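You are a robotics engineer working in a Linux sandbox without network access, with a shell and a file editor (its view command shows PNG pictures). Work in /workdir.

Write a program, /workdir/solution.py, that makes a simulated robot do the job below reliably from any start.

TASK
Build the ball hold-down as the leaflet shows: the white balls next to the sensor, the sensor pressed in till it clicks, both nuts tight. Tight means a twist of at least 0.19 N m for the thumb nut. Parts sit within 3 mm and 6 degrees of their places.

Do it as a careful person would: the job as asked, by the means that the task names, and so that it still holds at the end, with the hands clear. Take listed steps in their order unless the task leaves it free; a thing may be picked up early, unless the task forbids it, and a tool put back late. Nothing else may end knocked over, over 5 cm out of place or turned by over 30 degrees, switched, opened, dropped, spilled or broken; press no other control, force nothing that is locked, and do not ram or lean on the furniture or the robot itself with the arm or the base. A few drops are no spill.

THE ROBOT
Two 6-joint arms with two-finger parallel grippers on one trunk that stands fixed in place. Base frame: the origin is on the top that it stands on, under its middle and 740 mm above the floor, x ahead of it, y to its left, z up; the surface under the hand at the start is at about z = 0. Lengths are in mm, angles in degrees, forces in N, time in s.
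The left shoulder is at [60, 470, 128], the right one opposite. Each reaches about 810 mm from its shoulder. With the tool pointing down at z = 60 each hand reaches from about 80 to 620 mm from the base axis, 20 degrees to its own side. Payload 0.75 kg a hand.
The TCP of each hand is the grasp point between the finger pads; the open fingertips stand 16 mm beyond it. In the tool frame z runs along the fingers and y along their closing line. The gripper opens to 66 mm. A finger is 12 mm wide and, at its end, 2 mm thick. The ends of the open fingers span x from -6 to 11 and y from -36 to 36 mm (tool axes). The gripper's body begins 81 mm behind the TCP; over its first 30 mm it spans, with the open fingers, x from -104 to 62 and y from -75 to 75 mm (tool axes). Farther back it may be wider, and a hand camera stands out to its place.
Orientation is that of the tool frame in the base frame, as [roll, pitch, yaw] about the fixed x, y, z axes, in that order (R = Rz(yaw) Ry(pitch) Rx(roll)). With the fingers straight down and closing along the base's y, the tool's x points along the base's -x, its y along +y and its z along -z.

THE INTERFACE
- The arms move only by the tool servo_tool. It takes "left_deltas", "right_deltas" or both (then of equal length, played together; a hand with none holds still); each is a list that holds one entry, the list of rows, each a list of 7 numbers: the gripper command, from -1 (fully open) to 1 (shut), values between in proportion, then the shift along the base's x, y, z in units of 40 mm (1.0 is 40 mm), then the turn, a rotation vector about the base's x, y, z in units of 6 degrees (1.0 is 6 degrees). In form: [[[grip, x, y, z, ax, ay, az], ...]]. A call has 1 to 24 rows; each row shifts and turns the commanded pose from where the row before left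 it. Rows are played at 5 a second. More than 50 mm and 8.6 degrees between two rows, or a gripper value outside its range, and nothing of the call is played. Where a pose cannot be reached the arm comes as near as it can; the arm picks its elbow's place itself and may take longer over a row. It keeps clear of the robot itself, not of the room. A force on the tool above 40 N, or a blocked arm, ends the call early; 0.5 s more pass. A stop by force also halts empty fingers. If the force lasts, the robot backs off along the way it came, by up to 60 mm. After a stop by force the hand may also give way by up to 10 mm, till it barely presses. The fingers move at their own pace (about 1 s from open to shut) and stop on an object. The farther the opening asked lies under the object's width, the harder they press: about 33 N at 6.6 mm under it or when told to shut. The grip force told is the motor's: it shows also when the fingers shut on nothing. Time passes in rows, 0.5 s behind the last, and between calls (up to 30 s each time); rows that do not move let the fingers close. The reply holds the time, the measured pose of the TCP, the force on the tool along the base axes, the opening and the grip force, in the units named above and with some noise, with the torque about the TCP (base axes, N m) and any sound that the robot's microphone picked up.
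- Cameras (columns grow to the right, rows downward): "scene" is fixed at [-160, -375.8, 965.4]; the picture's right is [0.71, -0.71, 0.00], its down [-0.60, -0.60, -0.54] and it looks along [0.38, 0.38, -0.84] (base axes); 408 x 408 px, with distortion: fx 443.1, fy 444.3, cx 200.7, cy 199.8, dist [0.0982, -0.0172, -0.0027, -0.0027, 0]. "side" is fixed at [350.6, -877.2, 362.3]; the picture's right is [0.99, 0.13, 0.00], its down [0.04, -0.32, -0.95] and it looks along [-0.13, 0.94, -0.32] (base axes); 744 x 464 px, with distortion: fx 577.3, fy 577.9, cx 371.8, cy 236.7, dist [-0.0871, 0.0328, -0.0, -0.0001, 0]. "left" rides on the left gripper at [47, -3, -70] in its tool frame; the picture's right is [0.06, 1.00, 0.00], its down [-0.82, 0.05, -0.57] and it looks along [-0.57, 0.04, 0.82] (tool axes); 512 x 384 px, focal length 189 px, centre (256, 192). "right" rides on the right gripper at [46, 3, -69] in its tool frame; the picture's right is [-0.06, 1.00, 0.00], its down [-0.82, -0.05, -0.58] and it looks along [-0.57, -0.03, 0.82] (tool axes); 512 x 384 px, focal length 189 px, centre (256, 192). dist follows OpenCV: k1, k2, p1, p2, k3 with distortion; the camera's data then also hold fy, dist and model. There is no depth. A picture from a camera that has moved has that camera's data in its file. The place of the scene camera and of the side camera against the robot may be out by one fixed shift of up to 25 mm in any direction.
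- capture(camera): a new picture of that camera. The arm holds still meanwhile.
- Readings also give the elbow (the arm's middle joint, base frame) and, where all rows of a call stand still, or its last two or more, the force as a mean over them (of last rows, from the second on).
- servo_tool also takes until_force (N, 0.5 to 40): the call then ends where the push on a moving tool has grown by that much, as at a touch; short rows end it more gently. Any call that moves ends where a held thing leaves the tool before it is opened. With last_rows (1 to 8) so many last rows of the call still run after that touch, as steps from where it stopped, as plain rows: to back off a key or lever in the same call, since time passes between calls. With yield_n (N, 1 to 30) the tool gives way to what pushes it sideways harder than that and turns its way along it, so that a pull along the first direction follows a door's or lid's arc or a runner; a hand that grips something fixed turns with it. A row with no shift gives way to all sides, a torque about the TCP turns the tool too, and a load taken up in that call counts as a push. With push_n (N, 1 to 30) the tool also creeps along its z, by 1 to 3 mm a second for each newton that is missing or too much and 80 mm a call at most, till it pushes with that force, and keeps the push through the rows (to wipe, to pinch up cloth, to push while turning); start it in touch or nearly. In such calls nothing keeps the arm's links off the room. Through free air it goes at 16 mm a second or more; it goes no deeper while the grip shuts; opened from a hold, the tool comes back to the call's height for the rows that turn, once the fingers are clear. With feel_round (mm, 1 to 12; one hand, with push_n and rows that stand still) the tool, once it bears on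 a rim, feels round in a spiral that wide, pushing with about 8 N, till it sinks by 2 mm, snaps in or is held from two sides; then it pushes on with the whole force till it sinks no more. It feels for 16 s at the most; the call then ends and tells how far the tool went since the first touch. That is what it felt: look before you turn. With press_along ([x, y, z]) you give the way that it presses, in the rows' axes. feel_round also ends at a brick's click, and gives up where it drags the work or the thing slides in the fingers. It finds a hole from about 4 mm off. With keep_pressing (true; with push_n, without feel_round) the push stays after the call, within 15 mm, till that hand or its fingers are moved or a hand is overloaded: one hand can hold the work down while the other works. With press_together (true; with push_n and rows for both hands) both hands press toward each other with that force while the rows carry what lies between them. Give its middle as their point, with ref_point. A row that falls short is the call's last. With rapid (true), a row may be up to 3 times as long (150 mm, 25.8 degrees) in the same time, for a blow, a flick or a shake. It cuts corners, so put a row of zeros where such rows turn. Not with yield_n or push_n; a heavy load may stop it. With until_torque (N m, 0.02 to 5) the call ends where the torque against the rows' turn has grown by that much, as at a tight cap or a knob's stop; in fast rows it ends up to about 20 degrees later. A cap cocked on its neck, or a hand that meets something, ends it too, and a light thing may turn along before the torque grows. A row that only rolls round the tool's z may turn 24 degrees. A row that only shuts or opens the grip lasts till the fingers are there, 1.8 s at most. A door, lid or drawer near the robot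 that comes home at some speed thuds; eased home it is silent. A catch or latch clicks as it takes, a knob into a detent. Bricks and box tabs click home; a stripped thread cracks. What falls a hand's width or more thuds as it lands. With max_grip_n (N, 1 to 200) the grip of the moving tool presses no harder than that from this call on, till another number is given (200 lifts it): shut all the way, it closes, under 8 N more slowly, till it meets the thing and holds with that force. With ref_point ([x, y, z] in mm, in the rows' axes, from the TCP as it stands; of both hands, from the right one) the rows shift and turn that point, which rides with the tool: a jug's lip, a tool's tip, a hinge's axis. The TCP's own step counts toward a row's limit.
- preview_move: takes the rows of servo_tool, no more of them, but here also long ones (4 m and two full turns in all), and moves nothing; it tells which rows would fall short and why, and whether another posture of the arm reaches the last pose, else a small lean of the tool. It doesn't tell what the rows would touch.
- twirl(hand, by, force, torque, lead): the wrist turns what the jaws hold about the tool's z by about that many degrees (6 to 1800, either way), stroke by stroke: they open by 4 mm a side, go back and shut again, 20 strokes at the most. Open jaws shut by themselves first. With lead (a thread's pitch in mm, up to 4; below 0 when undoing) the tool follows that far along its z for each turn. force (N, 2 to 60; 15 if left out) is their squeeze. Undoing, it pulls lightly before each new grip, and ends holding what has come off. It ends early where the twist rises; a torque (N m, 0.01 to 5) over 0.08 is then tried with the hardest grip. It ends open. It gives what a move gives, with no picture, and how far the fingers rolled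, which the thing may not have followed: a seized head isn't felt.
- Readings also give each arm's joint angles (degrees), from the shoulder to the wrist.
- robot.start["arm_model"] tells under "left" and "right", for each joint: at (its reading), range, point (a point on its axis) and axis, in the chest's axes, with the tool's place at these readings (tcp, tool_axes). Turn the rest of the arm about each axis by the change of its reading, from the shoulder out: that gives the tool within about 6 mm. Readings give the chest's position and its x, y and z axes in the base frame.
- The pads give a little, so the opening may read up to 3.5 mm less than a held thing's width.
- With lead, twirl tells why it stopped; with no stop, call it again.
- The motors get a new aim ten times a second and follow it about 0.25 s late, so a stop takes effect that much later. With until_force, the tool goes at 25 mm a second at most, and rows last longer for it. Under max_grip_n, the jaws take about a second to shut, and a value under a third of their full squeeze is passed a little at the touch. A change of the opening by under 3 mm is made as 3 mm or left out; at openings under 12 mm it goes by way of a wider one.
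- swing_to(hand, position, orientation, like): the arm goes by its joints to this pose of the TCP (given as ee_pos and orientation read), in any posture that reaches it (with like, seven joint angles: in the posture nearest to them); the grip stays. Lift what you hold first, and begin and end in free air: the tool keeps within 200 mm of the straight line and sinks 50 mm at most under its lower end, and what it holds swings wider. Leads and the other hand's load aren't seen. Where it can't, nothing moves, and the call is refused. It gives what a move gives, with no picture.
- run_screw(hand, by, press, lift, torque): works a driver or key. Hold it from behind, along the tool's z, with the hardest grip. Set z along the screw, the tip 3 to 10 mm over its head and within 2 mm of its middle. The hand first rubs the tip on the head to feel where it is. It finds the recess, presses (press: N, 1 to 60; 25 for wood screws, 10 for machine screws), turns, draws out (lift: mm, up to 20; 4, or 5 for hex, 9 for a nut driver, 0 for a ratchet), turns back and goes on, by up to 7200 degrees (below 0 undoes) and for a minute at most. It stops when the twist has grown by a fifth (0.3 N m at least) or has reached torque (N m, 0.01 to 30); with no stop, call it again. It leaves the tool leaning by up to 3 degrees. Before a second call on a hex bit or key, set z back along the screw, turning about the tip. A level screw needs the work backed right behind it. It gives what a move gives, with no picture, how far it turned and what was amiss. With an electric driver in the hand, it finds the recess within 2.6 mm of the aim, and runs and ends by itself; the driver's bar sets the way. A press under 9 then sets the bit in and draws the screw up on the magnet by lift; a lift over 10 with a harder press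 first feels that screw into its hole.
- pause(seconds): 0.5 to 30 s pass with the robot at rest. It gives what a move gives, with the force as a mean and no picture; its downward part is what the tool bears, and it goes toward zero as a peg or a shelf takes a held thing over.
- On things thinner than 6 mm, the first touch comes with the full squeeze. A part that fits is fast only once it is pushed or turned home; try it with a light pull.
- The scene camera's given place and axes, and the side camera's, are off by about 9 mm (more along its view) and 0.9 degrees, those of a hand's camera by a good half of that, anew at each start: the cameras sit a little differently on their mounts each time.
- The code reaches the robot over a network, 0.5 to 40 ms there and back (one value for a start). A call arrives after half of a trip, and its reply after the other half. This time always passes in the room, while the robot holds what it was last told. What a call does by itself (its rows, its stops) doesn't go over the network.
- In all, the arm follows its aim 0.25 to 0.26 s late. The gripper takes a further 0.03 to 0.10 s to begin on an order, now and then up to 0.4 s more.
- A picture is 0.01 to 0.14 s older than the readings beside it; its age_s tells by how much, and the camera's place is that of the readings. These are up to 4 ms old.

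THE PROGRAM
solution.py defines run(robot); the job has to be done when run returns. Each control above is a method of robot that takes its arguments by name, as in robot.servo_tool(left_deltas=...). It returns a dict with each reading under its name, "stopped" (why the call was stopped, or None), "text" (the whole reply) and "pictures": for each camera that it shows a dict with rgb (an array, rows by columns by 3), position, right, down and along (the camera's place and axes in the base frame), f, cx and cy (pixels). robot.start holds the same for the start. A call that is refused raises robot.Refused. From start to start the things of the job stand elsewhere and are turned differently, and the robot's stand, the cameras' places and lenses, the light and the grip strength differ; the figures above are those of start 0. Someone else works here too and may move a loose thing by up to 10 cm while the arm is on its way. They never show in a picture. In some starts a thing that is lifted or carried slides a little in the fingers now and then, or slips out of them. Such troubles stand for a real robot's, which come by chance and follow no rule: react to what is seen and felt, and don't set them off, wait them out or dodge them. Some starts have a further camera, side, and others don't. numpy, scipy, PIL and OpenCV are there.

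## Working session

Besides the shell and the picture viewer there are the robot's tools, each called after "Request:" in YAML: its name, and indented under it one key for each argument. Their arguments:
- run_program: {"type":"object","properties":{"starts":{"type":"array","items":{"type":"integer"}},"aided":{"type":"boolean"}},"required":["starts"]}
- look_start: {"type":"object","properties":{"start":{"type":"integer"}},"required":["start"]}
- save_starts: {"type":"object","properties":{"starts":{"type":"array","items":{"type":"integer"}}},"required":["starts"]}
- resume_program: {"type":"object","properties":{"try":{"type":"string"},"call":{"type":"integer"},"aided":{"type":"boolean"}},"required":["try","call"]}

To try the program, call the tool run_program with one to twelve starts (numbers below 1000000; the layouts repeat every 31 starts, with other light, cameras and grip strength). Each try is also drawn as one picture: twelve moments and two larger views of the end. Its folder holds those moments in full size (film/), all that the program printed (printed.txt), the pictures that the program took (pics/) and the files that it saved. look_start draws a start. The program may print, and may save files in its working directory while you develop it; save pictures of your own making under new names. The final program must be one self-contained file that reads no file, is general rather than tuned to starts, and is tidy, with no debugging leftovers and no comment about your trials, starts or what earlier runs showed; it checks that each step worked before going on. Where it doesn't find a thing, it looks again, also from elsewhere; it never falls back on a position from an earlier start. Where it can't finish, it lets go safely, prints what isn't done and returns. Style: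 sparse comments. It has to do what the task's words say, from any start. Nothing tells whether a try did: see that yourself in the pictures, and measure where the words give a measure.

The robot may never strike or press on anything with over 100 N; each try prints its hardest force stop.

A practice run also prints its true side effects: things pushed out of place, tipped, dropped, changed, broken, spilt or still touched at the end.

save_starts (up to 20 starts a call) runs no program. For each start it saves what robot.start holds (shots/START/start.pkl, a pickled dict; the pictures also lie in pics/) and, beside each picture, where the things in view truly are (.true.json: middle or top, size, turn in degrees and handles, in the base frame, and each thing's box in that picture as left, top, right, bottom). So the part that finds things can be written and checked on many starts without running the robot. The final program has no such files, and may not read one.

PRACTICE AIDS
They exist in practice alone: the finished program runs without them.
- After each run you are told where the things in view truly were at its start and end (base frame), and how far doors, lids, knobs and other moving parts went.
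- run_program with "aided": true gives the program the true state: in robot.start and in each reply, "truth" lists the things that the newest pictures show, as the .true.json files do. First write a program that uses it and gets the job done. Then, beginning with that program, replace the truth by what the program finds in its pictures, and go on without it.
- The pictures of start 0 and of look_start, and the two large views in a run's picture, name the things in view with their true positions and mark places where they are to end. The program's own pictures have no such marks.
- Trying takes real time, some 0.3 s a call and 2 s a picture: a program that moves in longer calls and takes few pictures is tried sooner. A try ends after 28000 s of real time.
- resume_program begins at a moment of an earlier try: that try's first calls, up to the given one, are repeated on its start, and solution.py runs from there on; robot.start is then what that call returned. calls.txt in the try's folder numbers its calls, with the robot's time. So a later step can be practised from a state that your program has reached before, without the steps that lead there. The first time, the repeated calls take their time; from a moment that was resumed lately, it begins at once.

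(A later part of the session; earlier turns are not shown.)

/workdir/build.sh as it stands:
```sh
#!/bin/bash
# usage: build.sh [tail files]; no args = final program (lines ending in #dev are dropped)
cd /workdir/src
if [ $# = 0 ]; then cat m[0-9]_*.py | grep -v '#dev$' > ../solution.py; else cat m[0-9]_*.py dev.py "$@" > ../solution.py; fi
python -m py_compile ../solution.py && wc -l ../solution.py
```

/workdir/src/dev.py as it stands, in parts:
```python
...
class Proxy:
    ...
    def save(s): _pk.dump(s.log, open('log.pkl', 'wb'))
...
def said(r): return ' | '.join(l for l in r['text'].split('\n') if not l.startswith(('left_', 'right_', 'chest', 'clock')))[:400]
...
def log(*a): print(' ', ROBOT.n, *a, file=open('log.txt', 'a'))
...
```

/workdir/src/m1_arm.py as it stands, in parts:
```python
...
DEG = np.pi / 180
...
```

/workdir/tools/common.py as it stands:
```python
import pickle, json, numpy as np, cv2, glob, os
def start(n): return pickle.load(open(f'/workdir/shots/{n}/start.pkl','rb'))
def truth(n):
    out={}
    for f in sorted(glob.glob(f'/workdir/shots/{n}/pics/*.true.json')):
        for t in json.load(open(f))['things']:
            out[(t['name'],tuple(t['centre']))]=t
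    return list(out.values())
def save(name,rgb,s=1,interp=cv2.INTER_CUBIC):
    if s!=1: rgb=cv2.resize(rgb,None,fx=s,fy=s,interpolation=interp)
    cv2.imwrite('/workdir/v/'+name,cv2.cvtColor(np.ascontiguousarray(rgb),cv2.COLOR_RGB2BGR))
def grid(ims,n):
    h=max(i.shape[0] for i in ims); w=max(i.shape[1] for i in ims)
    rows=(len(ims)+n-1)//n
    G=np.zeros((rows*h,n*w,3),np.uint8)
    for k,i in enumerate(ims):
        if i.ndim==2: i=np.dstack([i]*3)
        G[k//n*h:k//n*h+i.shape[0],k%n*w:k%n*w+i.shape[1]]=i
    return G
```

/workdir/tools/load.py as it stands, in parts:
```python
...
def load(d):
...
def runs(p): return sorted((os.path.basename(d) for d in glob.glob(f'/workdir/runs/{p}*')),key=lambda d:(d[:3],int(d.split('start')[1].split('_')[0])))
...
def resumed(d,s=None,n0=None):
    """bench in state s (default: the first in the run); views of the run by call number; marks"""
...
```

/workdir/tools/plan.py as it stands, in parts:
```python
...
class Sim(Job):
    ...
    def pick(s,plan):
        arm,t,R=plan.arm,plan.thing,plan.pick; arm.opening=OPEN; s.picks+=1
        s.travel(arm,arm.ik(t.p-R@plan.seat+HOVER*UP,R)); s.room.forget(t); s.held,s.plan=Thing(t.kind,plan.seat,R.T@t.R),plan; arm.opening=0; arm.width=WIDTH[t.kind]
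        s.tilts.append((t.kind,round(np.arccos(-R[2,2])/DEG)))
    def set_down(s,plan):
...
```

View /workdir/v/a.png

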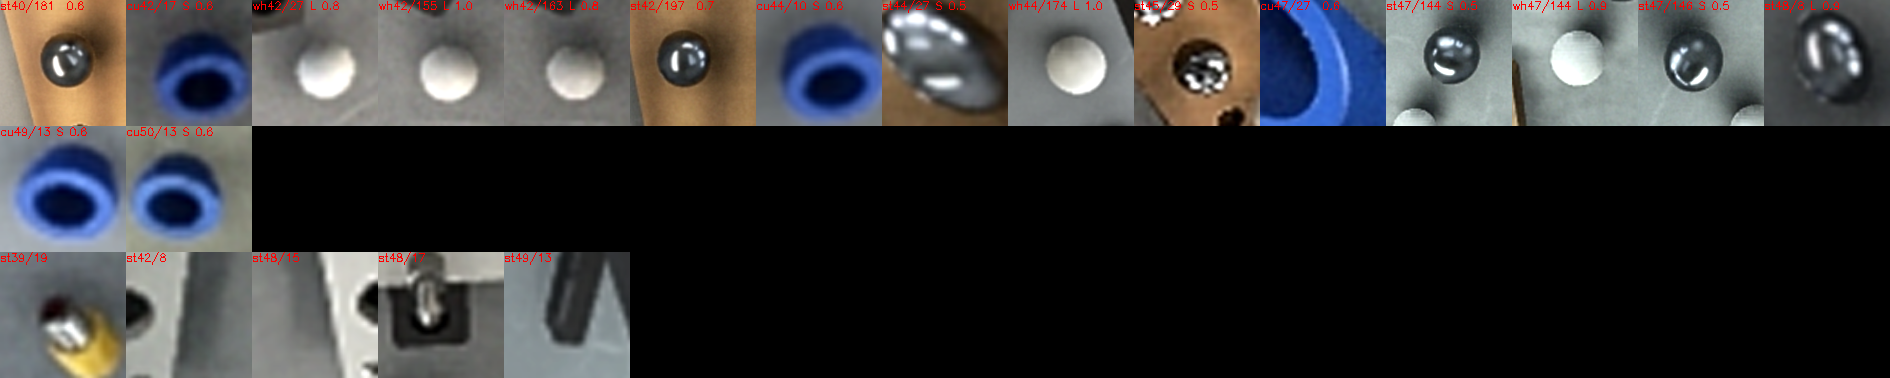

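```bash
cd /workdir/tools; sed -i 's|s.tilts.append((t.kind,round(np.arccos(-R\[2,2\])/DEG)))|s.tilts.append((t.kind,round(np.arccos(-R[2,2])/DEG))); return True|' plan.py; timeout 570 python plan.py '[0]' | cut -c1-200; cd ..; ./build.sh x0.py
```

```text
0 0 18 10s ok sweeps [300. 300.]
1 0 18 15s ok sweeps [300. 300.]
2 0 17 10s ok sweeps [300. 300.]
3 0 18 10s ok sweeps [300. 300.]
4 0 17 8s ok sweeps [300. 300.]
5 0 17 7s ok sweeps [300. 300.]
6 0 17 11s ok sweeps [300. 300.]
7 0 18 9s ok sweeps [300. 300.]
8 0 17 8s ok sweeps [300. 300.]
9 0 17 8s ok sweeps [300. 300.]
10 0 17 10s ok sweeps [300. 300.]
11 0 18 16s ok sweeps [300. 300.]
12 0 17 10s ok sweeps [130. 300.]
13 0 17 8s ok sweeps [300. 300.]
14 0 17 9s ok sweeps [300. 300.]
15 0 17 9s ok sweeps [300. 300.]
16 0 18 9s ok sweeps [300. 300.]
17 0 18 23s ok sweeps [300. 300.]
18 0 17 14s ok sweeps [300. 300.]
19 0 18 16s ok sweeps [150. 300.]
20 0 17 12s ok sweeps [300. 230.]
21 0 17 10s ok sweeps [300. 300.]
24 0 17 18s ok sweeps [300. 300.]
25 0 12 5s no sensor is in sight [] leaflet (array([446., -80.,   0.]), 0)
26 0 17 7s ok sweeps [300. 300.]
27 0 18 15s ok sweeps [300. 300.]
29 0 19 30s ok sweeps [300. 300.]
1911 ../solution.py
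```

Request:
run_program:
  starts: [52,53,54,55,56,57,58,59,60,61,62,73]
  aided: true

```text
start 52: the program ran to its end; ended at 1645 s after 1102 calls; force stops 0; side effects: none; picture: runs/038_start52/film.png
truly, at the start (base frame, mm): ball carrier middle [337.0, -8.0, 31.0], turned 52.0 degrees; ball cup middle [117.0, 9.0, 11.0], turned 164.0 degrees; ball cup middle [420.0, 173.0, 11.0], turned 26.0 degrees; ball cup middle [120.0, 202.0, 11.0], turned -162.0 degrees; ball cup middle [118.0, 319.0, 11.0], turned 139.0 degrees; ball cup middle [255.0, 391.0, 11.0], turned -88.0 degrees; ball cup middle [263.0, 285.0, 11.0], turned 153.0 degrees; steel ball middle [183.0, -256.0, 22.0], turned -69.0 degrees; steel ball middle [118.0, -227.0, 22.0], turned -69.0 degrees; steel ball middle [297.0, -354.0, 13.0], turned 86.0 degrees; steel ball middle [136.0, -274.0, 22.0], turned -69.0 degrees; nylon ball middle [177.0, -215.0, 25.0], turned -145.0 degrees; nylon ball middle [268.0, -302.0, 13.0], turned -64.0 degrees; ball cover middle [562.0, 315.0, 14.0], turned -3.0 degrees; thumb nut middle [332.0, -177.0, 7.0], turned 93.0 degrees; thumb nut middle [350.0, -281.0, 7.0], turned 62.0 degrees
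truly, at the end (base frame, mm): ball carrier middle [363.0, -33.0, 31.0], turned 36.0 degrees; ball cup middle [331.0, -23.0, 25.0], turned -160.0 degrees; ball cup middle [288.0, -55.0, 25.0], turned -60.0 degrees; ball cup middle [375.0, 9.0, 25.0], turned 135.0 degrees; ball cup middle [320.0, -99.0, 25.0], turned -75.0 degrees; ball cup middle [364.0, -67.0, 25.0], turned 139.0 degrees; ball cup middle [407.0, -34.0, 25.0], turned 114.0 degrees; steel ball middle [320.0, -99.0, 23.0], turned -143.0 degrees; steel ball middle [364.0, -67.0, 23.0], turned -122.0 degrees; steel ball middle [331.0, -23.0, 23.0], turned 170.0 degrees; steel ball middle [288.0, -55.0, 23.0], turned -41.0 degrees; nylon ball middle [407.0, -34.0, 23.0], turned -159.0 degrees; nylon ball middle [375.0, 9.0, 23.0], turned -47.0 degrees; ball cover middle [348.0, -46.0, 54.0], turned -144.0 degrees; thumb nut middle [423.0, 11.0, 52.0], turned -5.0 degrees; thumb nut middle [272.0, -101.0, 52.0], turned 54.0 degrees
the right arm was stopped on its way
the nut hangs by its edge
the nut is not seen in its place
the nut does not come down to its seat
the nut does not come down to its seat
there is no room to turn the nut
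there is no room to turn the nut
a nut did not take the full twist
not done: tightening the nuts

start 53: the program ran to its end; ended at 955 s after 588 calls; force stops 0; side effects: none; picture: runs/038_start53/film.png
truly, at the start (base frame, mm): ball carrier middle [295.0, 10.0, 31.0], turned -174.0 degrees; ball cup middle [176.0, -179.0, 11.0], turned -125.0 degrees; ball cup middle [416.0, -137.0, 11.0], turned 78.0 degrees; ball cup middle [291.0, 390.0, 11.0], turned -115.0 degrees; ball cup middle [467.0, 236.0, 11.0], turned -58.0 degrees; ball cup middle [165.0, 253.0, 11.0], turned -114.0 degrees; ball cup middle [30.0, 87.0, 11.0], turned -178.0 degrees; steel ball middle [239.0, -170.0, 13.0], turned 46.0 degrees; steel ball middle [142.0, -313.0, 25.0], turned -55.0 degrees; steel ball middle [243.0, -366.0, 22.0], turned -60.0 degrees; steel ball middle [209.0, -340.0, 25.0], turned 118.0 degrees; nylon ball middle [276.0, -124.0, 13.0], turned -85.0 degrees; nylon ball middle [200.0, -391.0, 22.0], turned -60.0 degrees; ball cover middle [338.0, 231.0, 14.0], turned -98.0 degrees; thumb nut middle [323.0, -235.0, 7.0], turned -50.0 degrees; thumb nut middle [390.0, -257.0, 7.0], turned 42.0 degrees
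truly, at the end (base frame, mm): ball carrier middle [296.0, 16.0, 31.0], turned -176.0 degrees; ball cup middle [263.0, -14.0, 25.0], turned -168.0 degrees; ball cup middle [318.0, -10.0, 25.0], turned 56.0 degrees; ball cup middle [260.0, 40.0, 25.0], turned 143.0 degrees; ball cup middle [314.0, 44.0, 25.0], turned -110.0 degrees; ball cup middle [368.0, 47.0, 25.0], turned -67.0 degrees; ball cup middle [371.0, -7.0, 25.0], turned -111.0 degrees; steel ball middle [318.0, -10.0, 23.0], turned 44.0 degrees; steel ball middle [368.0, 47.0, 23.0], turned -52.0 degrees; steel ball middle [314.0, 44.0, 23.0], turned -3.0 degrees; steel ball middle [371.0, -7.0, 23.0], turned 121.0 degrees; nylon ball middle [263.0, -14.0, 23.0], turned -30.0 degrees; nylon ball middle [260.0, 40.0, 23.0], turned -26.0 degrees; ball cover middle [315.0, 17.0, 53.0], turned 4.0 degrees; thumb nut middle [222.0, 11.0, 52.0], turned -123.0 degrees; thumb nut middle [409.0, 23.0, 52.0], turned 37.0 degrees
the nut is not where it was seen
all steps gone through

start 54: the program ran to its end; ended at 579 s after 326 calls; force stops 0; side effects: none; picture: runs/038_start54/film.png
truly, at the start (base frame, mm): ball carrier middle [298.0, 10.0, 31.0], turned -82.0 degrees; ball cup middle [435.0, -77.0, 11.0], turned 135.0 degrees; ball cup middle [282.0, 307.0, 11.0], turned -95.0 degrees; ball cup middle [309.0, 209.0, 11.0], turned 114.0 degrees; ball cup middle [116.0, 59.0, 11.0], turned 23.0 degrees; ball cup middle [162.0, 138.0, 11.0], turned -11.0 degrees; ball cup middle [163.0, 343.0, 11.0], turned 42.0 degrees; steel ball middle [336.0, -304.0, 13.0], turned 7.0 degrees; steel ball middle [174.0, -83.0, 13.0], turned 9.0 degrees; steel ball middle [285.0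, -337.0, 25.0], turned 31.0 degrees; steel ball middle [153.0, -253.0, 13.0], turned -101.0 degrees; nylon ball middle [271.0, -162.0, 13.0], turned 6.0 degrees; nylon ball middle [135.0, -364.0, 13.0], turned -63.0 degrees; ball cover middle [481.0, 298.0, 14.0], turned 175.0 degrees; thumb nut middle [400.0, -181.0, 7.0], turned 93.0 degrees; thumb nut middle [448.0, -305.0, 7.0], turned 162.0 degrees
truly, at the end (base frame, mm): ball carrier middle [298.0, 10.0, 31.0], turned -82.0 degrees; ball cup middle [276.0, -28.0, 25.0], turned 106.0 degrees; ball cup middle [314.0, 86.0, 25.0], turned -115.0 degrees; ball cup middle [322.0, 33.0, 25.0], turned 103.0 degrees; ball cup middle [330.0, -21.0, 25.0], turned 53.0 degrees; ball cup middle [268.0, 25.0, 25.0], turned 28.0 degrees; ball cup middle [260.0, 78.0, 25.0], turned -28.0 degrees; steel ball middle [314.0, 86.0, 23.0], turned 74.0 degrees; steel ball middle [268.0, 25.0, 23.0], turned -12.0 degrees; steel ball middle [322.0, 33.0, 23.0], turned 44.0 degrees; steel ball middle [260.0, 78.0, 23.0], turned -89.0 degrees; nylon ball middle [330.0, -21.0, 23.0], turned -16.0 degrees; nylon ball middle [135.0, -364.0, 13.0], turned -63.0 degrees; ball cover middle [481.0, 298.0, 14.0], turned 175.0 degrees; thumb nut middle [400.0, -181.0, 7.0], turned 93.0 degrees; thumb nut middle [448.0, -305.0, 7.0], turned 162.0 degrees
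the right arm was stopped on its way
the right arm was stopped on its way
the right arm was stopped on its way
the right arm was stopped on its way
the right arm was stopped on its way
the right arm was stopped on its way
the right arm was stopped on its way
the right arm was stopped on its way
the right arm was stopped on its way
the right arm was stopped on its way
the right arm was stopped on its way
gave up on the white ball
not done: the white balls, the sensor, pressing the sensor home, the cover, the nuts, tightening the nuts

start 55: the program ran to its end; ended at 941 s after 596 calls; force stops 0; side effects: none; picture: runs/038_start55/film.png
truly, at the start (base frame, mm): ball carrier middle [275.0, 123.0, 31.0], turned 19.0 degrees; ball cup middle [200.0, 265.0, 11.0], turned -87.0 degrees; ball cup middle [262.0, 305.0, 11.0], turned 98.0 degrees; ball cup middle [134.0, -19.0, 11.0], turned -88.0 degrees; ball cup middle [206.0, 419.0, 11.0], turned -63.0 degrees; ball cup middle [84.0, 242.0, 11.0], turned -108.0 degrees; ball cup middle [83.0, 337.0, 11.0], turned -7.0 degrees; steel ball middle [205.0, -214.0, 22.0], turned -91.0 degrees; steel ball middle [191.0, -44.0, 13.0], turned 67.0 degrees; steel ball middle [225.0, -264.0, 25.0], turned -22.0 degrees; steel ball middle [155.0, -214.0, 22.0], turned -91.0 degrees; nylon ball middle [221.0, -171.0, 25.0], turned -93.0 degrees; nylon ball middle [294.0, -309.0, 13.0], turned 61.0 degrees; ball cover middle [378.0, 443.0, 14.0], turned 71.0 degrees; thumb nut middle [315.0, -237.0, 7.0], turned 62.0 degrees; thumb nut middle [364.0, -117.0, 7.0], turned 124.0 degrees
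truly, at the end (base frame, mm): ball carrier middle [272.0, 131.0, 31.0], turned 19.0 degrees; ball cup middle [296.0, 168.0, 25.0], turned -29.0 degrees; ball cup middle [263.0, 99.0, 25.0], turned 39.0 degrees; ball cup middle [212.0, 82.0, 25.0], turned -69.0 degrees; ball cup middle [194.0, 133.0, 25.0], turned -149.0 degrees; ball cup middle [245.0, 150.0, 25.0], turned -88.0 degrees; ball cup middle [314.0, 117.0, 25.0], turned -47.0 degrees; steel ball middle [194.0, 133.0, 23.0], turned -84.0 degrees; steel ball middle [245.0, 150.0, 23.0], turned 86.0 degrees; steel ball middle [212.0, 82.0, 23.0], turned -39.0 degrees; steel ball middle [263.0, 99.0, 23.0], turned -47.0 degrees; nylon ball middle [314.0, 117.0, 23.0], turned -84.0 degrees; nylon ball middle [296.0, 168.0, 23.0], turned 62.0 degrees; ball cover middle [253.0, 125.0, 53.0], turned 19.0 degrees; thumb nut middle [165.0, 94.0, 52.0], turned 82.0 degrees; thumb nut middle [343.0, 156.0, 52.0], turned -178.0 degrees
all steps gone through

start 56: the program ran to its end; ended at 574 s after 315 calls; force stops 0; side effects: none; picture: runs/038_start56/film.png
truly, at the start (base frame, mm): ball carrier middle [250.0, 152.0, 31.0], turned -174.0 degrees; ball cup middle [154.0, 279.0, 11.0], turned -62.0 degrees; ball cup middle [84.0, -34.0, 11.0], turned 101.0 degrees; ball cup middle [542.0, 242.0, 11.0], turned 12.0 degrees; ball cup middle [161.0, 0.0, 11.0], turned 148.0 degrees; ball cup middle [240.0, 507.0, 11.0], turned 145.0 degrees; ball cup middle [182.0, 365.0, 11.0], turned -44.0 degrees; steel ball middle [171.0, -191.0, 25.0], turned -23.0 degrees; steel ball middle [238.0, -48.0, 13.0], turned 109.0 degrees; steel ball middle [223.0, -356.0, 13.0], turned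 102.0 degrees; steel ball middle [81.0, -216.0, 13.0], turned 113.0 degrees; nylon ball middle [316.0, -55.0, 13.0], turned -172.0 degrees; nylon ball middle [127.0, -293.0, 13.0], turned 141.0 degrees; ball cover middle [345.0, 340.0, 14.0], turned -90.0 degrees; thumb nut middle [301.0, -138.0, 7.0], turned 77.0 degrees; thumb nut middle [404.0, -223.0, 7.0], turned 27.0 degrees
truly, at the end (base frame, mm): ball carrier middle [251.0, 152.0, 31.0], turned -174.0 degrees; ball cup middle [273.0, 127.0, 25.0], turned -51.0 degrees; ball cup middle [214.0, 176.0, 32.0], turned 2.0 degrees; ball cup middle [321.0, 186.0, 25.0], turned 1.0 degrees; ball cup middle [268.0, 180.0, 25.0], turned -170.0 degrees; ball cup middle [327.0, 133.0, 29.0], turned 3.0 degrees; ball cup middle [219.0, 121.0, 25.0], turned -15.0 degrees; steel ball middle [171.0, -191.0, 25.0], turned -23.0 degrees; steel ball middle [238.0, -48.0, 13.0], turned 109.0 degrees; steel ball middle [223.0, -356.0, 13.0], turned 102.0 degrees; steel ball middle [81.0, -216.0, 13.0], turned 113.0 degrees; nylon ball middle [316.0, -55.0, 13.0], turned -172.0 degrees; nylon ball middle [127.0, -293.0, 13.0], turned 141.0 degrees; ball cover middle [345.0, 340.0, 14.0], turned -90.0 degrees; thumb nut middle [301.0, -138.0, 7.0], turned 77.0 degrees; thumb nut middle [404.0, -223.0, 7.0], turned 27.0 degrees
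the cup is not seen in its place
the cup is not seen in its place
no cup is in sight
no cup is in sight
no cup is in sight
gave up on the cup
not done: the cups, the steel balls, the white balls, the sensor, pressing the sensor home, the cover, the nuts, tightening the nuts

start 57: the program ran to its end; ended at 448 s after 236 calls; force stops 0; side effects: none; picture: runs/038_start57/film.png
truly, at the start (base frame, mm): ball carrier middle [329.0, -53.0, 31.0], turned -19.0 degrees; ball cup middle [154.0, 95.0, 11.0], turned 61.0 degrees; ball cup middle [344.0, 87.0, 11.0], turned 73.0 degrees; ball cup middle [269.0, 113.0, 11.0], turned 121.0 degrees; ball cup middle [371.0, 175.0, 11.0], turned -110.0 degrees; ball cup middle [169.0, 386.0, 11.0], turned -180.0 degrees; ball cup middle [251.0, 370.0, 11.0], turned -109.0 degrees; steel ball middle [290.0, -270.0, 22.0], turned -90.0 degrees; steel ball middle [100.0, -126.0, 13.0], turned -21.0 degrees; steel ball middle [410.0, -431.0, 13.0], turned -41.0 degrees; steel ball middle [221.0, -302.0, 25.0], turned 59.0 degrees; nylon ball middle [394.0, -249.0, 13.0], turned -85.0 degrees; nylon ball middle [169.0, -347.0, 13.0], turned -50.0 degrees; ball cover middle [383.0, 385.0, 14.0], turned -91.0 degrees; thumb nut middle [408.0, -192.0, 7.0], turned 65.0 degrees; thumb nut middle [416.0, -264.0, 7.0], turned 165.0 degrees
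truly, at the end (base frame, mm): ball carrier middle [328.0, -52.0, 31.0], turned -19.0 degrees; ball cup middle [318.0, -20.0, 25.0], turned 111.0 degrees; ball cup middle [301.0, -71.0, 25.0], turned 63.0 degrees; ball cup middle [250.0, -54.0, 25.0], turned 101.0 degrees; ball cup middle [370.0, -37.0, 25.0], turned -100.0 degrees; ball cup middle [332.0, 260.0, 11.0], turned 6.0 degrees; ball cup middle [267.0, -3.0, 25.0], turned -100.0 degrees; steel ball middle [290.0, -270.0, 22.0], turned -90.0 degrees; steel ball middle [100.0, -126.0, 13.0], turned -21.0 degrees; steel ball middle [410.0, -431.0, 13.0], turned -41.0 degrees; steel ball middle [221.0, -302.0, 25.0], turned 59.0 degrees; nylon ball middle [394.0, -249.0, 13.0], turned -85.0 degrees; nylon ball middle [169.0, -347.0, 13.0], turned -50.0 degrees; ball cover middle [383.0, 385.0, 14.0], turned -91.0 degrees; thumb nut middle [408.0, -192.0, 7.0], turned 65.0 degrees; thumb nut middle [416.0, -264.0, 7.0], turned 165.0 degrees
the left arm was stopped on its way
the cup is not where it was seen
the cup is not where it was seen
the cup is not where it was seen
the cup is not where it was seen
the cup is not where it was seen
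the cup is not where it was seen
the cup is not where it was seen
the cup is not where it was seen
the cup is not where it was seen
the cup is not where it was seen
gave up on the cup
not done: the cups, the steel balls, the white balls, the sensor, pressing the sensor home, the cover, the nuts, tightening the nuts

start 58: the program ran to its end; ended at 914 s after 541 calls; force stops 0; side effects: none; picture: runs/038_start58/film.png
truly, at the start (base frame, mm): ball carrier middle [310.0, 68.0, 31.0], turned 83.0 degrees; ball cup middle [232.0, 345.0, 11.0], turned -177.0 degrees; ball cup middle [175.0, 77.0, 11.0], turned 10.0 degrees; ball cup middle [340.0, 261.0, 11.0], turned -28.0 degrees; ball cup middle [93.0, 100.0, 11.0], turned -20.0 degrees; ball cup middle [451.0, 197.0, 11.0], turned -103.0 degrees; ball cup middle [171.0, 237.0, 11.0], turned 11.0 degrees; steel ball middle [413.0, -165.0, 13.0], turned -165.0 degrees; steel ball middle [90.0, -116.0, 13.0], turned -176.0 degrees; steel ball middle [160.0, -234.0, 13.0], turned 163.0 degrees; steel ball middle [235.0, -233.0, 25.0], turned 14.0 degrees; nylon ball middle [366.0, -112.0, 13.0], turned -81.0 degrees; nylon ball middle [214.0, -357.0, 13.0], turned -53.0 degrees; ball cover middle [369.0, 485.0, 14.0], turned 43.0 degrees; thumb nut middle [229.0, -98.0, 7.0], turned 41.0 degrees; thumb nut middle [435.0, -104.0, 7.0], turned -25.0 degrees
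truly, at the end (base frame, mm): ball carrier middle [310.0, 68.0, 31.0], turned 83.0 degrees; ball cup middle [280.0, 53.0, 25.0], turned 162.0 degrees; ball cup middle [341.0, 99.0, 25.0], turned 8.0 degrees; ball cup middle [334.0, 45.0, 25.0], turned -8.0 degrees; ball cup middle [327.0, -8.0, 25.0], turned -121.0 degrees; ball cup middle [287.0, 105.0, 25.0], turned -152.0 degrees; ball cup middle [273.0, -1.0, 25.0], turned -10.0 degrees; steel ball middle [334.0, 45.0, 23.0], turned -148.0 degrees; steel ball middle [280.0, 53.0, 23.0], turned -155.0 degrees; steel ball middle [327.0, -8.0, 23.0], turned -178.0 degrees; steel ball middle [273.0, -1.0, 23.0], turned 74.0 degrees; nylon ball middle [287.0, 105.0, 23.0], turned -62.0 degrees; nylon ball middle [341.0, 99.0, 23.0], turned -29.0 degrees; ball cover middle [307.0, 49.0, 54.0], turned -97.0 degrees; thumb nut middle [295.0, -44.0, 58.0], turned 23.0 degrees; thumb nut middle [235.0, 45.0, 13.0], turned -59.0 degrees
the cup does not go in
the left arm was stopped on its way
no nut is in sight
no nut is in sight
no nut is in sight
gave up on the nut
not done: the nuts, tightening the nuts

start 59: the program ran to its end; ended at 931 s after 578 calls; force stops 0; side effects: none; picture: runs/038_start59/film.png
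truly, at the start (base frame, mm): ball carrier middle [297.0, 49.0, 31.0], turned -120.0 degrees; ball cup middle [356.0, 405.0, 11.0], turned -12.0 degrees; ball cup middle [101.0, 140.0, 11.0], turned 133.0 degrees; ball cup middle [190.0, 383.0, 11.0], turned -25.0 degrees; ball cup middle [274.0, 314.0, 11.0], turned -138.0 degrees; ball cup middle [200.0, 241.0, 11.0], turned -29.0 degrees; ball cup middle [127.0, 215.0, 11.0], turned 129.0 degrees; steel ball middle [231.0, -189.0, 22.0], turned -89.0 degrees; steel ball middle [136.0, 51.0, 13.0], turned -132.0 degrees; steel ball middle [232.0, -239.0, 22.0], turned -89.0 degrees; steel ball middle [22.0, -182.0, 13.0], turned 180.0 degrees; nylon ball middle [255.0, -128.0, 25.0], turned -101.0 degrees; nylon ball middle [173.0, -213.0, 25.0], turned -102.0 degrees; ball cover middle [466.0, 381.0, 14.0], turned 106.0 degrees; thumb nut middle [321.0, -161.0, 7.0], turned -120.0 degrees; thumb nut middle [310.0, -218.0, 7.0], turned 23.0 degrees
truly, at the end (base frame, mm): ball carrier middle [295.0, 53.0, 31.0], turned -119.0 degrees; ball cup middle [328.0, 57.0, 25.0], turned -51.0 degrees; ball cup middle [254.0, 36.0, 25.0], turned 84.0 degrees; ball cup middle [302.0, 10.0, 25.0], turned 35.0 degrees; ball cup middle [280.0, 83.0, 25.0], turned -157.0 degrees; ball cup middle [354.0, 104.0, 25.0], turned -107.0 degrees; ball cup middle [307.0, 130.0, 25.0], turned -139.0 degrees; steel ball middle [328.0, 57.0, 23.0], turned -90.0 degrees; steel ball middle [280.0, 83.0, 23.0], turned -111.0 degrees; steel ball middle [354.0, 104.0, 23.0], turned -40.0 degrees; steel ball middle [307.0, 130.0, 23.0], turned 147.0 degrees; nylon ball middle [254.0, 36.0, 23.0], turned -81.0 degrees; nylon ball middle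 [302.0, 10.0, 23.0], turned -119.0 degrees; ball cover middle [304.0, 70.0, 54.0], turned 61.0 degrees; thumb nut middle [259.0, -12.0, 52.0], turned -139.0 degrees; thumb nut middle [350.0, 153.0, 52.0], turned 76.0 degrees
all steps gone through

start 60: the program ran to its end; ended at 607 s after 361 calls; force stops 0; side effects: hd nut2 is still touched; picture: runs/038_start60/film.png
truly, at the start (base frame, mm): ball carrier middle [298.0, 12.0, 31.0], turned -69.0 degrees; ball cup middle [94.0, 75.0, 11.0], turned -105.0 degrees; ball cup middle [117.0, -96.0, 11.0], turned 33.0 degrees; ball cup middle [236.0, 200.0, 11.0], turned -109.0 degrees; ball cup middle [212.0, 424.0, 11.0], turned -54.0 degrees; ball cup middle [540.0, 135.0, 11.0], turned -130.0 degrees; ball cup middle [447.0, 110.0, 11.0], turned -42.0 degrees; steel ball middle [290.0, -270.0, 22.0], turned -90.0 degrees; steel ball middle [178.0, -158.0, 13.0], turned 85.0 degrees; steel ball middle [296.0, -334.0, 25.0], turned 148.0 degrees; steel ball middle [126.0, -256.0, 13.0], turned -11.0 degrees; nylon ball middle [422.0, -111.0, 13.0], turned -97.0 degrees; nylon ball middle [174.0, -232.0, 13.0], turned -177.0 degrees; ball cover middle [390.0, 271.0, 14.0], turned -87.0 degrees; thumb nut middle [394.0, -208.0, 7.0], turned 150.0 degrees; thumb nut middle [433.0, -334.0, 7.0], turned -120.0 degrees
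truly, at the end (base frame, mm): ball carrier middle [298.0, 11.0, 31.0], turned -70.0 degrees; ball cup middle [298.0, 90.0, 25.0], turned 166.0 degrees; ball cup middle [335.0, -12.0, 25.0], turned 33.0 degrees; ball cup middle [316.0, 39.0, 25.0], turned -119.0 degrees; ball cup middle [266.0, 20.0, 25.0], turned -174.0 degrees; ball cup middle [285.0, -31.0, 25.0], turned -70.0 degrees; ball cup middle [247.0, 71.0, 25.0], turned 49.0 degrees; steel ball middle [266.0, 20.0, 23.0], turned -111.0 degrees; steel ball middle [316.0, 39.0, 23.0], turned 40.0 degrees; steel ball middle [247.0, 71.0, 23.0], turned -133.0 degrees; steel ball middle [298.0, 90.0, 23.0], turned 12.0 degrees; nylon ball middle [285.0, -31.0, 23.0], turned -158.0 degrees; nylon ball middle [335.0, -12.0, 23.0], turned -115.0 degrees; ball cover middle [291.0, 30.0, 54.0], turned -70.0 degrees; thumb nut middle [324.0, -59.0, 58.0], turned 130.0 degrees; thumb nut middle [259.0, 117.0, 93.0], turned -54.0 degrees
the left arm was stopped on its way
the nut hangs by its edge
there is no free spot for the nut
there is no free spot for the nut
there is no free spot for the nut
there is no free spot for the nut
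there is no free spot for the nut
there is no free spot for the nut
there is no free spot for the nut
there is no free spot for the nut
there is no free spot for the nut
there is no free spot for the nut
gave up on the nut
not done: standing clear, there is no free spot for the nut
not done: the nuts, tightening the nuts

start 61: the program ran to its end; ended at 949 s after 620 calls; force stops 0; side effects: none; picture: runs/038_start61/film.png
truly, at the start (base frame, mm): ball carrier middle [293.0, 60.0, 31.0], turned 108.0 degrees; ball cup middle [476.0, 282.0, 11.0], turned -177.0 degrees; ball cup middle [121.0, -74.0, 11.0], turned -16.0 degrees; ball cup middle [250.0, 308.0, 11.0], turned 32.0 degrees; ball cup middle [439.0, 132.0, 11.0], turned 12.0 degrees; ball cup middle [235.0, 405.0, 11.0], turned 42.0 degrees; steel ball middle [283.0, -298.0, 25.0], turned -83.0 degrees; steel ball middle [216.0, -199.0, 25.0], turned -100.0 degrees; steel ball middle [266.0, -344.0, 25.0], turned -169.0 degrees; steel ball middle [42.0, -192.0, 13.0], turned -123.0 degrees; nylon ball middle [263.0, -166.0, 13.0], turned 154.0 degrees; nylon ball middle [188.0, -407.0, 13.0], turned -90.0 degrees; ball cover middle [395.0, 437.0, 14.0], turned -11.0 degrees; thumb nut middle [441.0, -209.0, 7.0], turned -9.0 degrees; thumb nut middle [345.0, -156.0, 7.0], turned -2.0 degrees; card sensor middle [330.0, -453.0, 13.0], turned 116.0 degrees
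truly, at the end (base frame, mm): ball carrier middle [288.0, 57.0, 31.0], turned 105.0 degrees; ball cup middle [254.0, 84.0, 25.0], turned 42.0 degrees; ball cup middle [282.0, -21.0, 25.0], turned 29.0 degrees; ball cup middle [306.0, 97.0, 25.0], turned 9.0 degrees; ball cup middle [319.0, 45.0, 25.0], turned 58.0 degrees; ball cup middle [268.0, 31.0, 25.0], turned 68.0 degrees; ball cup middle [334.0, -7.0, 25.0], turned 121.0 degrees; steel ball middle [268.0, 31.0, 23.0], turned -85.0 degrees; steel ball middle [319.0, 45.0, 23.0], turned -86.0 degrees; steel ball middle [334.0, -7.0, 23.0], turned -155.0 degrees; steel ball middle [282.0, -21.0, 23.0], turned -107.0 degrees; nylon ball middle [254.0, 84.0, 23.0], turned 160.0 degrees; nylon ball middle [306.0, 97.0, 23.0], turned -26.0 degrees; ball cover middle [294.0, 38.0, 53.0], turned -75.0 degrees; thumb nut middle [269.0, 129.0, 52.0], turned -8.0 degrees; thumb nut middle [318.0, -52.0, 52.0], turned -4.0 degrees
the sensor is not where it was seen
all steps gone through

start 62: the program ran to its end; ended at 893 s after 564 calls; force stops 0; side effects: none; picture: runs/038_start62/film.png
truly, at the start (base frame, mm): ball carrier middle [332.0, 40.0, 31.0], turned -90.0 degrees; ball cup middle [237.0, 53.0, 11.0], turned -2.0 degrees; ball cup middle [425.0, 87.0, 11.0], turned -97.0 degrees; ball cup middle [131.0, 79.0, 11.0], turned -92.0 degrees; ball cup middle [95.0, 288.0, 11.0], turned -65.0 degrees; ball cup middle [395.0, 256.0, 11.0], turned 5.0 degrees; ball cup middle [189.0, 254.0, 11.0], turned -124.0 degrees; steel ball middle [266.0, -180.0, 25.0], turned -56.0 degrees; steel ball middle [140.0, -167.0, 13.0], turned -153.0 degrees; steel ball middle [300.0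, -245.0, 22.0], turned -84.0 degrees; steel ball middle [178.0, -213.0, 13.0], turned 92.0 degrees; nylon ball middle [265.0, -134.0, 25.0], turned -29.0 degrees; nylon ball middle [251.0, -251.0, 22.0], turned -84.0 degrees; ball cover middle [373.0, 412.0, 14.0], turned -35.0 degrees; thumb nut middle [397.0, -177.0, 7.0], turned -144.0 degrees; thumb nut middle [401.0, -284.0, 7.0], turned 128.0 degrees
truly, at the end (base frame, mm): ball carrier middle [327.0, 41.0, 31.0], turned -91.0 degrees; ball cup middle [300.0, 60.0, 25.0], turned -54.0 degrees; ball cup middle [302.0, 114.0, 25.0], turned -79.0 degrees; ball cup middle [355.0, 59.0, 25.0], turned -114.0 degrees; ball cup middle [354.0, 6.0, 25.0], turned 63.0 degrees; ball cup middle [300.0, 7.0, 25.0], turned -26.0 degrees; ball cup middle [355.0, 114.0, 25.0], turned -114.0 degrees; steel ball middle [355.0, 59.0, 23.0], turned -94.0 degrees; steel ball middle [300.0, 60.0, 23.0], turned 160.0 degrees; steel ball middle [302.0, 114.0, 23.0], turned -43.0 degrees; steel ball middle [355.0, 114.0, 23.0], turned 138.0 degrees; nylon ball middle [300.0, 7.0, 23.0], turned 8.0 degrees; nylon ball middle [354.0, 6.0, 23.0], turned -62.0 degrees; ball cover middle [328.0, 60.0, 54.0], turned -91.0 degrees; thumb nut middle [329.0, 154.0, 52.0], turned -103.0 degrees; thumb nut middle [327.0, -34.0, 52.0], turned 158.0 degrees
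the left arm was stopped on its way
all steps gone through

start 73: the program ran to its end; ended at 410 s after 224 calls; force stops 0; side effects: none; picture: runs/038_start73/film.png
truly, at the start (base frame, mm): ball carrier middle [251.0, 16.0, 31.0], turned -93.0 degrees; ball cup middle [73.0, 198.0, 11.0], turned -163.0 degrees; ball cup middle [367.0, -93.0, 11.0], turned 42.0 degrees; ball cup middle [117.0, 11.0, 11.0], turned 134.0 degrees; ball cup middle [185.0, 486.0, 11.0], turned -16.0 degrees; ball cup middle [401.0, 89.0, 11.0], turned 172.0 degrees; ball cup middle [323.0, 211.0, 11.0], turned -164.0 degrees; steel ball middle [133.0, -165.0, 22.0], turned -93.0 degrees; steel ball middle [65.0, -108.0, 25.0], turned -91.0 degrees; steel ball middle [261.0, -323.0, 13.0], turned 98.0 degrees; steel ball middle [83.0, -162.0, 22.0], turned -93.0 degrees; nylon ball middle [277.0, -150.0, 13.0], turned 8.0 degrees; nylon ball middle [200.0, -271.0, 13.0], turned -121.0 degrees; ball cover middle [437.0, 368.0, 14.0], turned -86.0 degrees; thumb nut middle [406.0, -212.0, 7.0], turned -177.0 degrees; thumb nut middle [311.0, -321.0, 7.0], turned -80.0 degrees
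truly, at the end (base frame, mm): ball carrier middle [250.0, 16.0, 31.0], turned -93.0 degrees; ball cup middle [281.0, 88.0, 25.0], turned -124.0 degrees; ball cup middle [224.0, 38.0, 25.0], turned 33.0 degrees; ball cup middle [276.0, -20.0, 25.0], turned -156.0 degrees; ball cup middle [185.0, 486.0, 11.0], turned -16.0 degrees; ball cup middle [278.0, 34.0, 25.0], turned -139.0 degrees; ball cup middle [221.0, -17.0, 25.0], turned -165.0 degrees; steel ball middle [133.0, -165.0, 22.0], turned -93.0 degrees; steel ball middle [65.0, -108.0, 25.0], turned -91.0 degrees; steel ball middle [261.0, -323.0, 13.0], turned 98.0 degrees; steel ball middle [83.0, -162.0, 22.0], turned -93.0 degrees; nylon ball middle [277.0, -150.0, 13.0], turned 8.0 degrees; nylon ball middle [200.0, -271.0, 13.0], turned -121.0 degrees; ball cover middle [437.0, 368.0, 14.0], turned -86.0 degrees; thumb nut middle [406.0, -212.0, 7.0], turned -177.0 degrees; thumb nut middle [311.0, -321.0, 7.0], turned -80.0 degrees
the fingers did not get down to the cup
the fingers did not get down to the cup
the left arm was stopped on its way
the left arm was stopped on its way
the left arm was stopped on its way
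the left arm was stopped on its way
the left arm was stopped on its way
the left arm was stopped on its way
the left arm was stopped on its way
the left arm was stopped on its way
the left arm was stopped on its way
gave up on the cup
not done: the cups, the steel balls, the white balls, the sensor, pressing the sensor home, the cover, the nuts, tightening the nuts
```

```bash
cd /workdir; for s in 54 73 56 57; do echo "== $s"; grep -E "TROUBLE|refit| in " runs/038_start$s/log.txt | cut -c1-260 | awk 'NR<=12'; done
```

```text
== 54
  59 in [ -0.1  -0.2 -10.1]
  75 in [  0.2  -0.2 -11.7]
  89 in [  0.1   0.3 -11.5]
  103 in [  0.8  -0.1 -12.2]
  118 in [ -0.    0.2 -11.4]
  134 in [ 0.5  0.5 -9.7]
  222 TROUBLE the right arm was stopped on its way right [ 141.2 -360.8   82.8] 65.9 None
  231 TROUBLE the right arm was stopped on its way right [ 146.6 -357.    73.2] 65.9 None
  241 TROUBLE the right arm was stopped on its way right [ 146.1 -356.4   72.3] 65.9 None
  251 TROUBLE the right arm was stopped on its way right [ 146.2 -357.1   73.7] 65.9 None
  261 TROUBLE the right arm was stopped on its way right [ 146.6 -355.9   74.6] 65.9 None
  271 TROUBLE the right arm was stopped on its way right [ 145.6 -356.7   74.1] 65.9 None
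== 73
  59 in [  0.4   0.2 -10.8]
  73 in [ 0.4  0.2 -9.9]
  88 in [ -0.4   0.3 -10.8]
  106 in [  0.1   0.9 -13. ]
  120 in [  0.2  -0.6 -12.2]
  128 TROUBLE the fingers did not get down to the cup left [200.4 484.9  76.9] 53.0 None
  138 TROUBLE the fingers did not get down to the cup left [204.6 479.5  73.3] 52.7 None
  147 TROUBLE the left arm was stopped on its way left [220.9 485.9  83.5] 65.7 None
  156 TROUBLE the left arm was stopped on its way left [221.8 482.5  82.5] 65.7 None
  165 TROUBLE the left arm was stopped on its way left [221.9 483.5  81.6] 65.7 None
  174 TROUBLE the left arm was stopped on its way left [221.7 483.9  82.5] 65.7 None
  183 TROUBLE the left arm was stopped on its way left [221.5 483.6  81.2] 65.7 None
== 56
  60 in [ -0.3  -0.  -10.3]
  74 in [ -0.1  -0.1 -10.8]
  88 in [-0.2 -0.  -5.2]
  94 in [ -0.3   0.7 -10. ]
  115 in [ -0.4  -0.2 -11.4]
  130 in [  0.5   1.1 -10.2]
  133 TROUBLE the cup is not seen in its place left [326.6 130.8  93. ] 46.9 None
  151 in [ 1.2  2.6 -8.3]
  154 TROUBLE the cup is not seen in its place left [213.1 173.8  95.3] 46.5 None
  206 TROUBLE no cup is in sight right [ 570.1 -478.5  169.6] 66.0 None
  260 TROUBLE no cup is in sight left [241.2 480.2 167.6] 66.0 None
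  310 TROUBLE no cup is in sight right [ 564.5 -462.1  167.7] 66.0 None
== 57
  61 in [ -0.2   0.  -12.5]
  75 in [  0.3   0.6 -11.4]
  90 in [ -0.1  -0.1 -12.3]
  105 in [  1.5   0.1 -12.9]
  120 in [  0.1   1.2 -12.6]
  130 TROUBLE the left arm was stopped on its way left [285.8 209.2 103.7] 0.0 stopped in row 12 (left hand): the held thing left the tool; the commanded pose is now the measured one
  141 TROUBLE the cup is not where it was seen left [326.4 261.3  77.8] 65.9 None
  151 TROUBLE the cup is not where it was seen left [329.8 266.1  79.6] 65.9 None
  161 TROUBLE the cup is not where it was seen left [327.7 263.9  78.2] 65.9 None
  171 TROUBLE the cup is not where it was seen left [329.7 266.5  78.5] 65.9 None
  181 TROUBLE the cup is not where it was seen left [329.8 266.5  76.8] 65.9 None
  191 TROUBLE the cup is not where it was seen left [330.3 264.1  77.5] 65.9 None
```

```bash
cd /workdir/tools; cat > a.py <<'E'
from load import *
for d,lo,hi in (('038_start54',218,224),('038_start73',123,148)):
    b=resumed(d)
    for n in range(lo,hi):
        nm,k,rep=b.replies[n]
        if nm=='servo_tool':
            h='left' if 'left_deltas' in k else 'right'
            print(n,h,len(k[h+'_deltas'][0]),np.round(rep[h+'_joint angles']),rep[h+'_ee_pos'],rep[h+'_orientation'],said(rep)[:330])
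        else: print(n,nm)
    print(b.arms[0].limits/DEG, b.arms[0].crank/DEG)
# joint ranges that ran without complaint
Q=[]
for d in runs('037')+runs('038'):
    L=pickle.load(open(f'/workdir/runs/{d}/log.pkl','rb'))
    for nm,k,rep in L:
        if nm=='servo_tool':
            h='left' if 'left_deltas' in k else 'right'
            Q.append([*rep[h+'_joint angles'],'out of reach' in rep['text'],h=='left',int(d[9:])])
Q=np.array(Q,float); np.save('/workdir/v/Q.npy',Q)
ok=Q[Q[:,7]==0]; print(ok[:,:7].min(0),ok[:,:7].max(0)); bad=Q[Q[:,7]==1]; print(len(bad)); print(bad[~np.isin(bad[:,9],(54,73))].round())
E
python a.py
```

```text
218 right 5 [59. 36.  0. 59.  0. 83.  1.] [331.8, -16.6, 104.4] [179.8, 1.2, -121.8] right joints allow a turn about the tool's z of: [170.0, -170.0]
219 capture
220 right 16 [ 40.   1.   0. 129.  10.  84. -91.] [179.0, -326.0, 72.3] [145.4, 8.2, -55.7] right joints allow a turn about the tool's z of: [260.0, -80.0] | stops so far: 1 | stopped in row 15 (right hand): the arm was blocked (arm near the robot's body); the commanded pose is now the measured one
221 right 9 [  38.   -5.    0.  136.   12.   87. -103.] [146.6, -353.1, 81.9] [144.2, 16.5, -49.4] right hand out of reach, approached as far as the arm can: row 8 (row 8: the arm would meet the robot's body; short by 15.0 mm and 2.0 degrees) | right joints allow a turn about the tool's z of: [100.0, 0.0] | stops so far: 1
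222 right 8 [  37.   -6.    0.  137.   12.   87. -104.] [142.5, -356.8, 81.3] [143.6, 17.1, -50.1] right hand out of reach, approached as far as the arm can: row 7 (row 7: the arm would meet the robot's body; short by 15.0 mm and 2.0 degrees) | right joints allow a turn about the tool's z of: [90.0, 0.0] | stops so far: 1
223 right 3 [  37.   -8.    0.  136.   12.   91. -102.] [140.2, -358.5, 97.6] [143.0, 17.1, -50.4] right joints allow a turn about the tool's z of: [270.0, -70.0] | stops so far: 1
[[-171.    171.  ]
 [-100.     66.  ]
 [  24.22  150.  ]
 [-171.    171.  ]
 [-101.    122.  ]
 [-171.    171.  ]] 11.224278096911478
123 capture
124 left 18 [ -6. -17.   0. 142.  -0.  79.   6.] [190.7, 483.6, 78.2] [176.8, -24.2, -167.3] left hand out of reach, approached as far as the arm can: row 17 (row 17: the arm would meet the robot's body; short by 3.0 mm and 0.0 degrees) | left joints allow a turn about the tool's z of: [20.0, 0.0]
125 left 2 [ -8. -18.   0. 142.  -1.  81.   5.] [186.2, 488.9, 83.1] [177.1, -25.2, -166.8] left joints allow a turn about the tool's z of: [20.0, 0.0]
126 capture
127 left 4 [ -8. -18.   0. 142.  -1.  81.   5.] [187.5, 489.6, 82.4] [177.0, -24.8, -166.8] left hand out of reach, approached as far as the arm can: row 1 (row 1: the arm would meet the robot's body; short by 10.0 mm and 1.0 degrees) | left joints allow a turn about the tool's z of: [30.0, 0.0]
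128 left 5 [ -8. -18.   0. 142.  -1.  80.   5.] [188.8, 489.7, 81.4] [177.1, -24.5, -166.8] left hand out of reach, approached as far as the arm can: row 1 (row 1: the arm would meet the robot's body; short by 10.0 mm and 1.0 degrees) | left joints allow a turn about the tool's z of: [30.0, 0.0]
129 left 3 [ -8. -20.   0. 140.  -1.  86.   5.] [186.1, 489.3, 102.0] [176.7, -25.4, -166.4] left joints allow a turn about the tool's z of: [180.0, -170.0]
130 left 1 [ -8. -20.   0. 140.  -1.  86.   5.] [186.3, 489.4, 102.4] [176.7, -25.2, -166.3] left joints allow a turn about the tool's z of: [180.0, -170.0]
131 left 7 [ -6. -46.   0. 138.  -2.  87.   3.] [188.9, 491.9, 170.8] [178.0, 1.0, -170.5] left joints allow a turn about the tool's z of: [170.0, -170.0]
132 capture
133 left 18 [66. 23.  0. 68. -2. 88.  3.] [262.1, 40.1, 179.5] [178.4, 1.5, 117.7] left joints allow a turn about the tool's z of: [170.0, -170.0]
134 capture
135 left 17 [ 10. -10.   0. 138. -12.  85. -12.] [199.0, 486.8, 85.5] [176.7, -34.9, 154.1] left joints allow a turn about the tool's z of: [0.0, -110.0]
136 capture
137 left 4 [ 10. -10.   0. 139. -12.  85. -12.] [197.8, 487.3, 84.2] [176.6, -34.9, 154.1] left hand out of reach, approached as far as the arm can: row 1 (row 1: the arm would meet the robot's body; short by 10.0 mm and 1.0 degrees) | left joints allow a turn about the tool's z of: [0.0, -80.0]
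138 left 5 [ 10. -10.   0. 140. -12.  84. -12.] [196.6, 487.6, 80.3] [176.8, -34.9, 153.8] left hand out of reach, approached as far as the arm can: row 1 (row 1: the arm would meet the robot's body; short by 6.0 mm and 0.0 degrees) | left joints allow a turn about the tool's z of: [0.0, -50.0]
139 left 4 [ 10. -14.   0. 137. -12.  90. -13.] [193.6, 488.7, 105.4] [176.9, -35.7, 154.0] left joints allow a turn about the tool's z of: [160.0, -180.0]
140 left 1 [ 10. -14.   0. 137. -12.  90. -13.] [193.9, 488.7, 105.7] [176.9, -35.6, 154.0] left joints allow a turn about the tool's z of: [160.0, -180.0]
141 left 10 [ -6. -45.   0. 137.  -1.  87.   1.] [192.9, 487.2, 171.2] [178.9, 1.0, -172.9] left joints allow a turn about the tool's z of: [170.0, -170.0]
142 capture
143 left 18 [65. 23.  0. 68. -2. 88.  3.] [264.4, 40.6, 178.1] [178.4, 1.3, 117.6] left joints allow a turn about the tool's z of: [170.0, -170.0]
144 capture
145 left 22 [-21. -10.   0. 136.  11.  85.  21.] [209.8, 487.8, 88.1] [176.6, -32.7, -132.7] left hand out of reach, approached as far as the arm can: row 20 (row 20: the arm would meet the robot's body; short by 9.0 mm and 3.0 degrees) | left joints allow a turn about the tool's z of: [130.0, 0.0]
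146 left 3 [-21. -10.   0. 137.  11.  85.  21.] [208.7, 487.7, 88.2] [176.6, -32.7, -132.5] left hand out of reach, approached as far as the arm can: row 1 (row 1: the arm would meet the robot's body; short by 13.0 mm and 3.0 degrees) | left joints allow a turn about the tool's z of: [130.0, 0.0]
147 left 3 [-21. -10.   0. 137.  11.  85.  21.] [208.6, 487.6, 88.2] [176.6, -32.7, -132.5] left hand out of reach, approached as far as the arm can: row 1 (row 1: the arm would meet the robot's body; short by 13.0 mm and 4.0 degrees) | left joints allow a turn about the tool's z of: [130.0, 0.0]
[[-171.    171.  ]
 [-100.     66.  ]
 [  24.22  150.  ]
 [-171.    171.  ]
 [-101.    122.  ]
 [-171.    171.  ]] 11.222299253937708
[ -21.3  -56.2    0.    12.4 -114.6    3.5 -166.2] [ 98.8  64.7   0.  149.4  74.7 121.9 161.8]
64
[]
```

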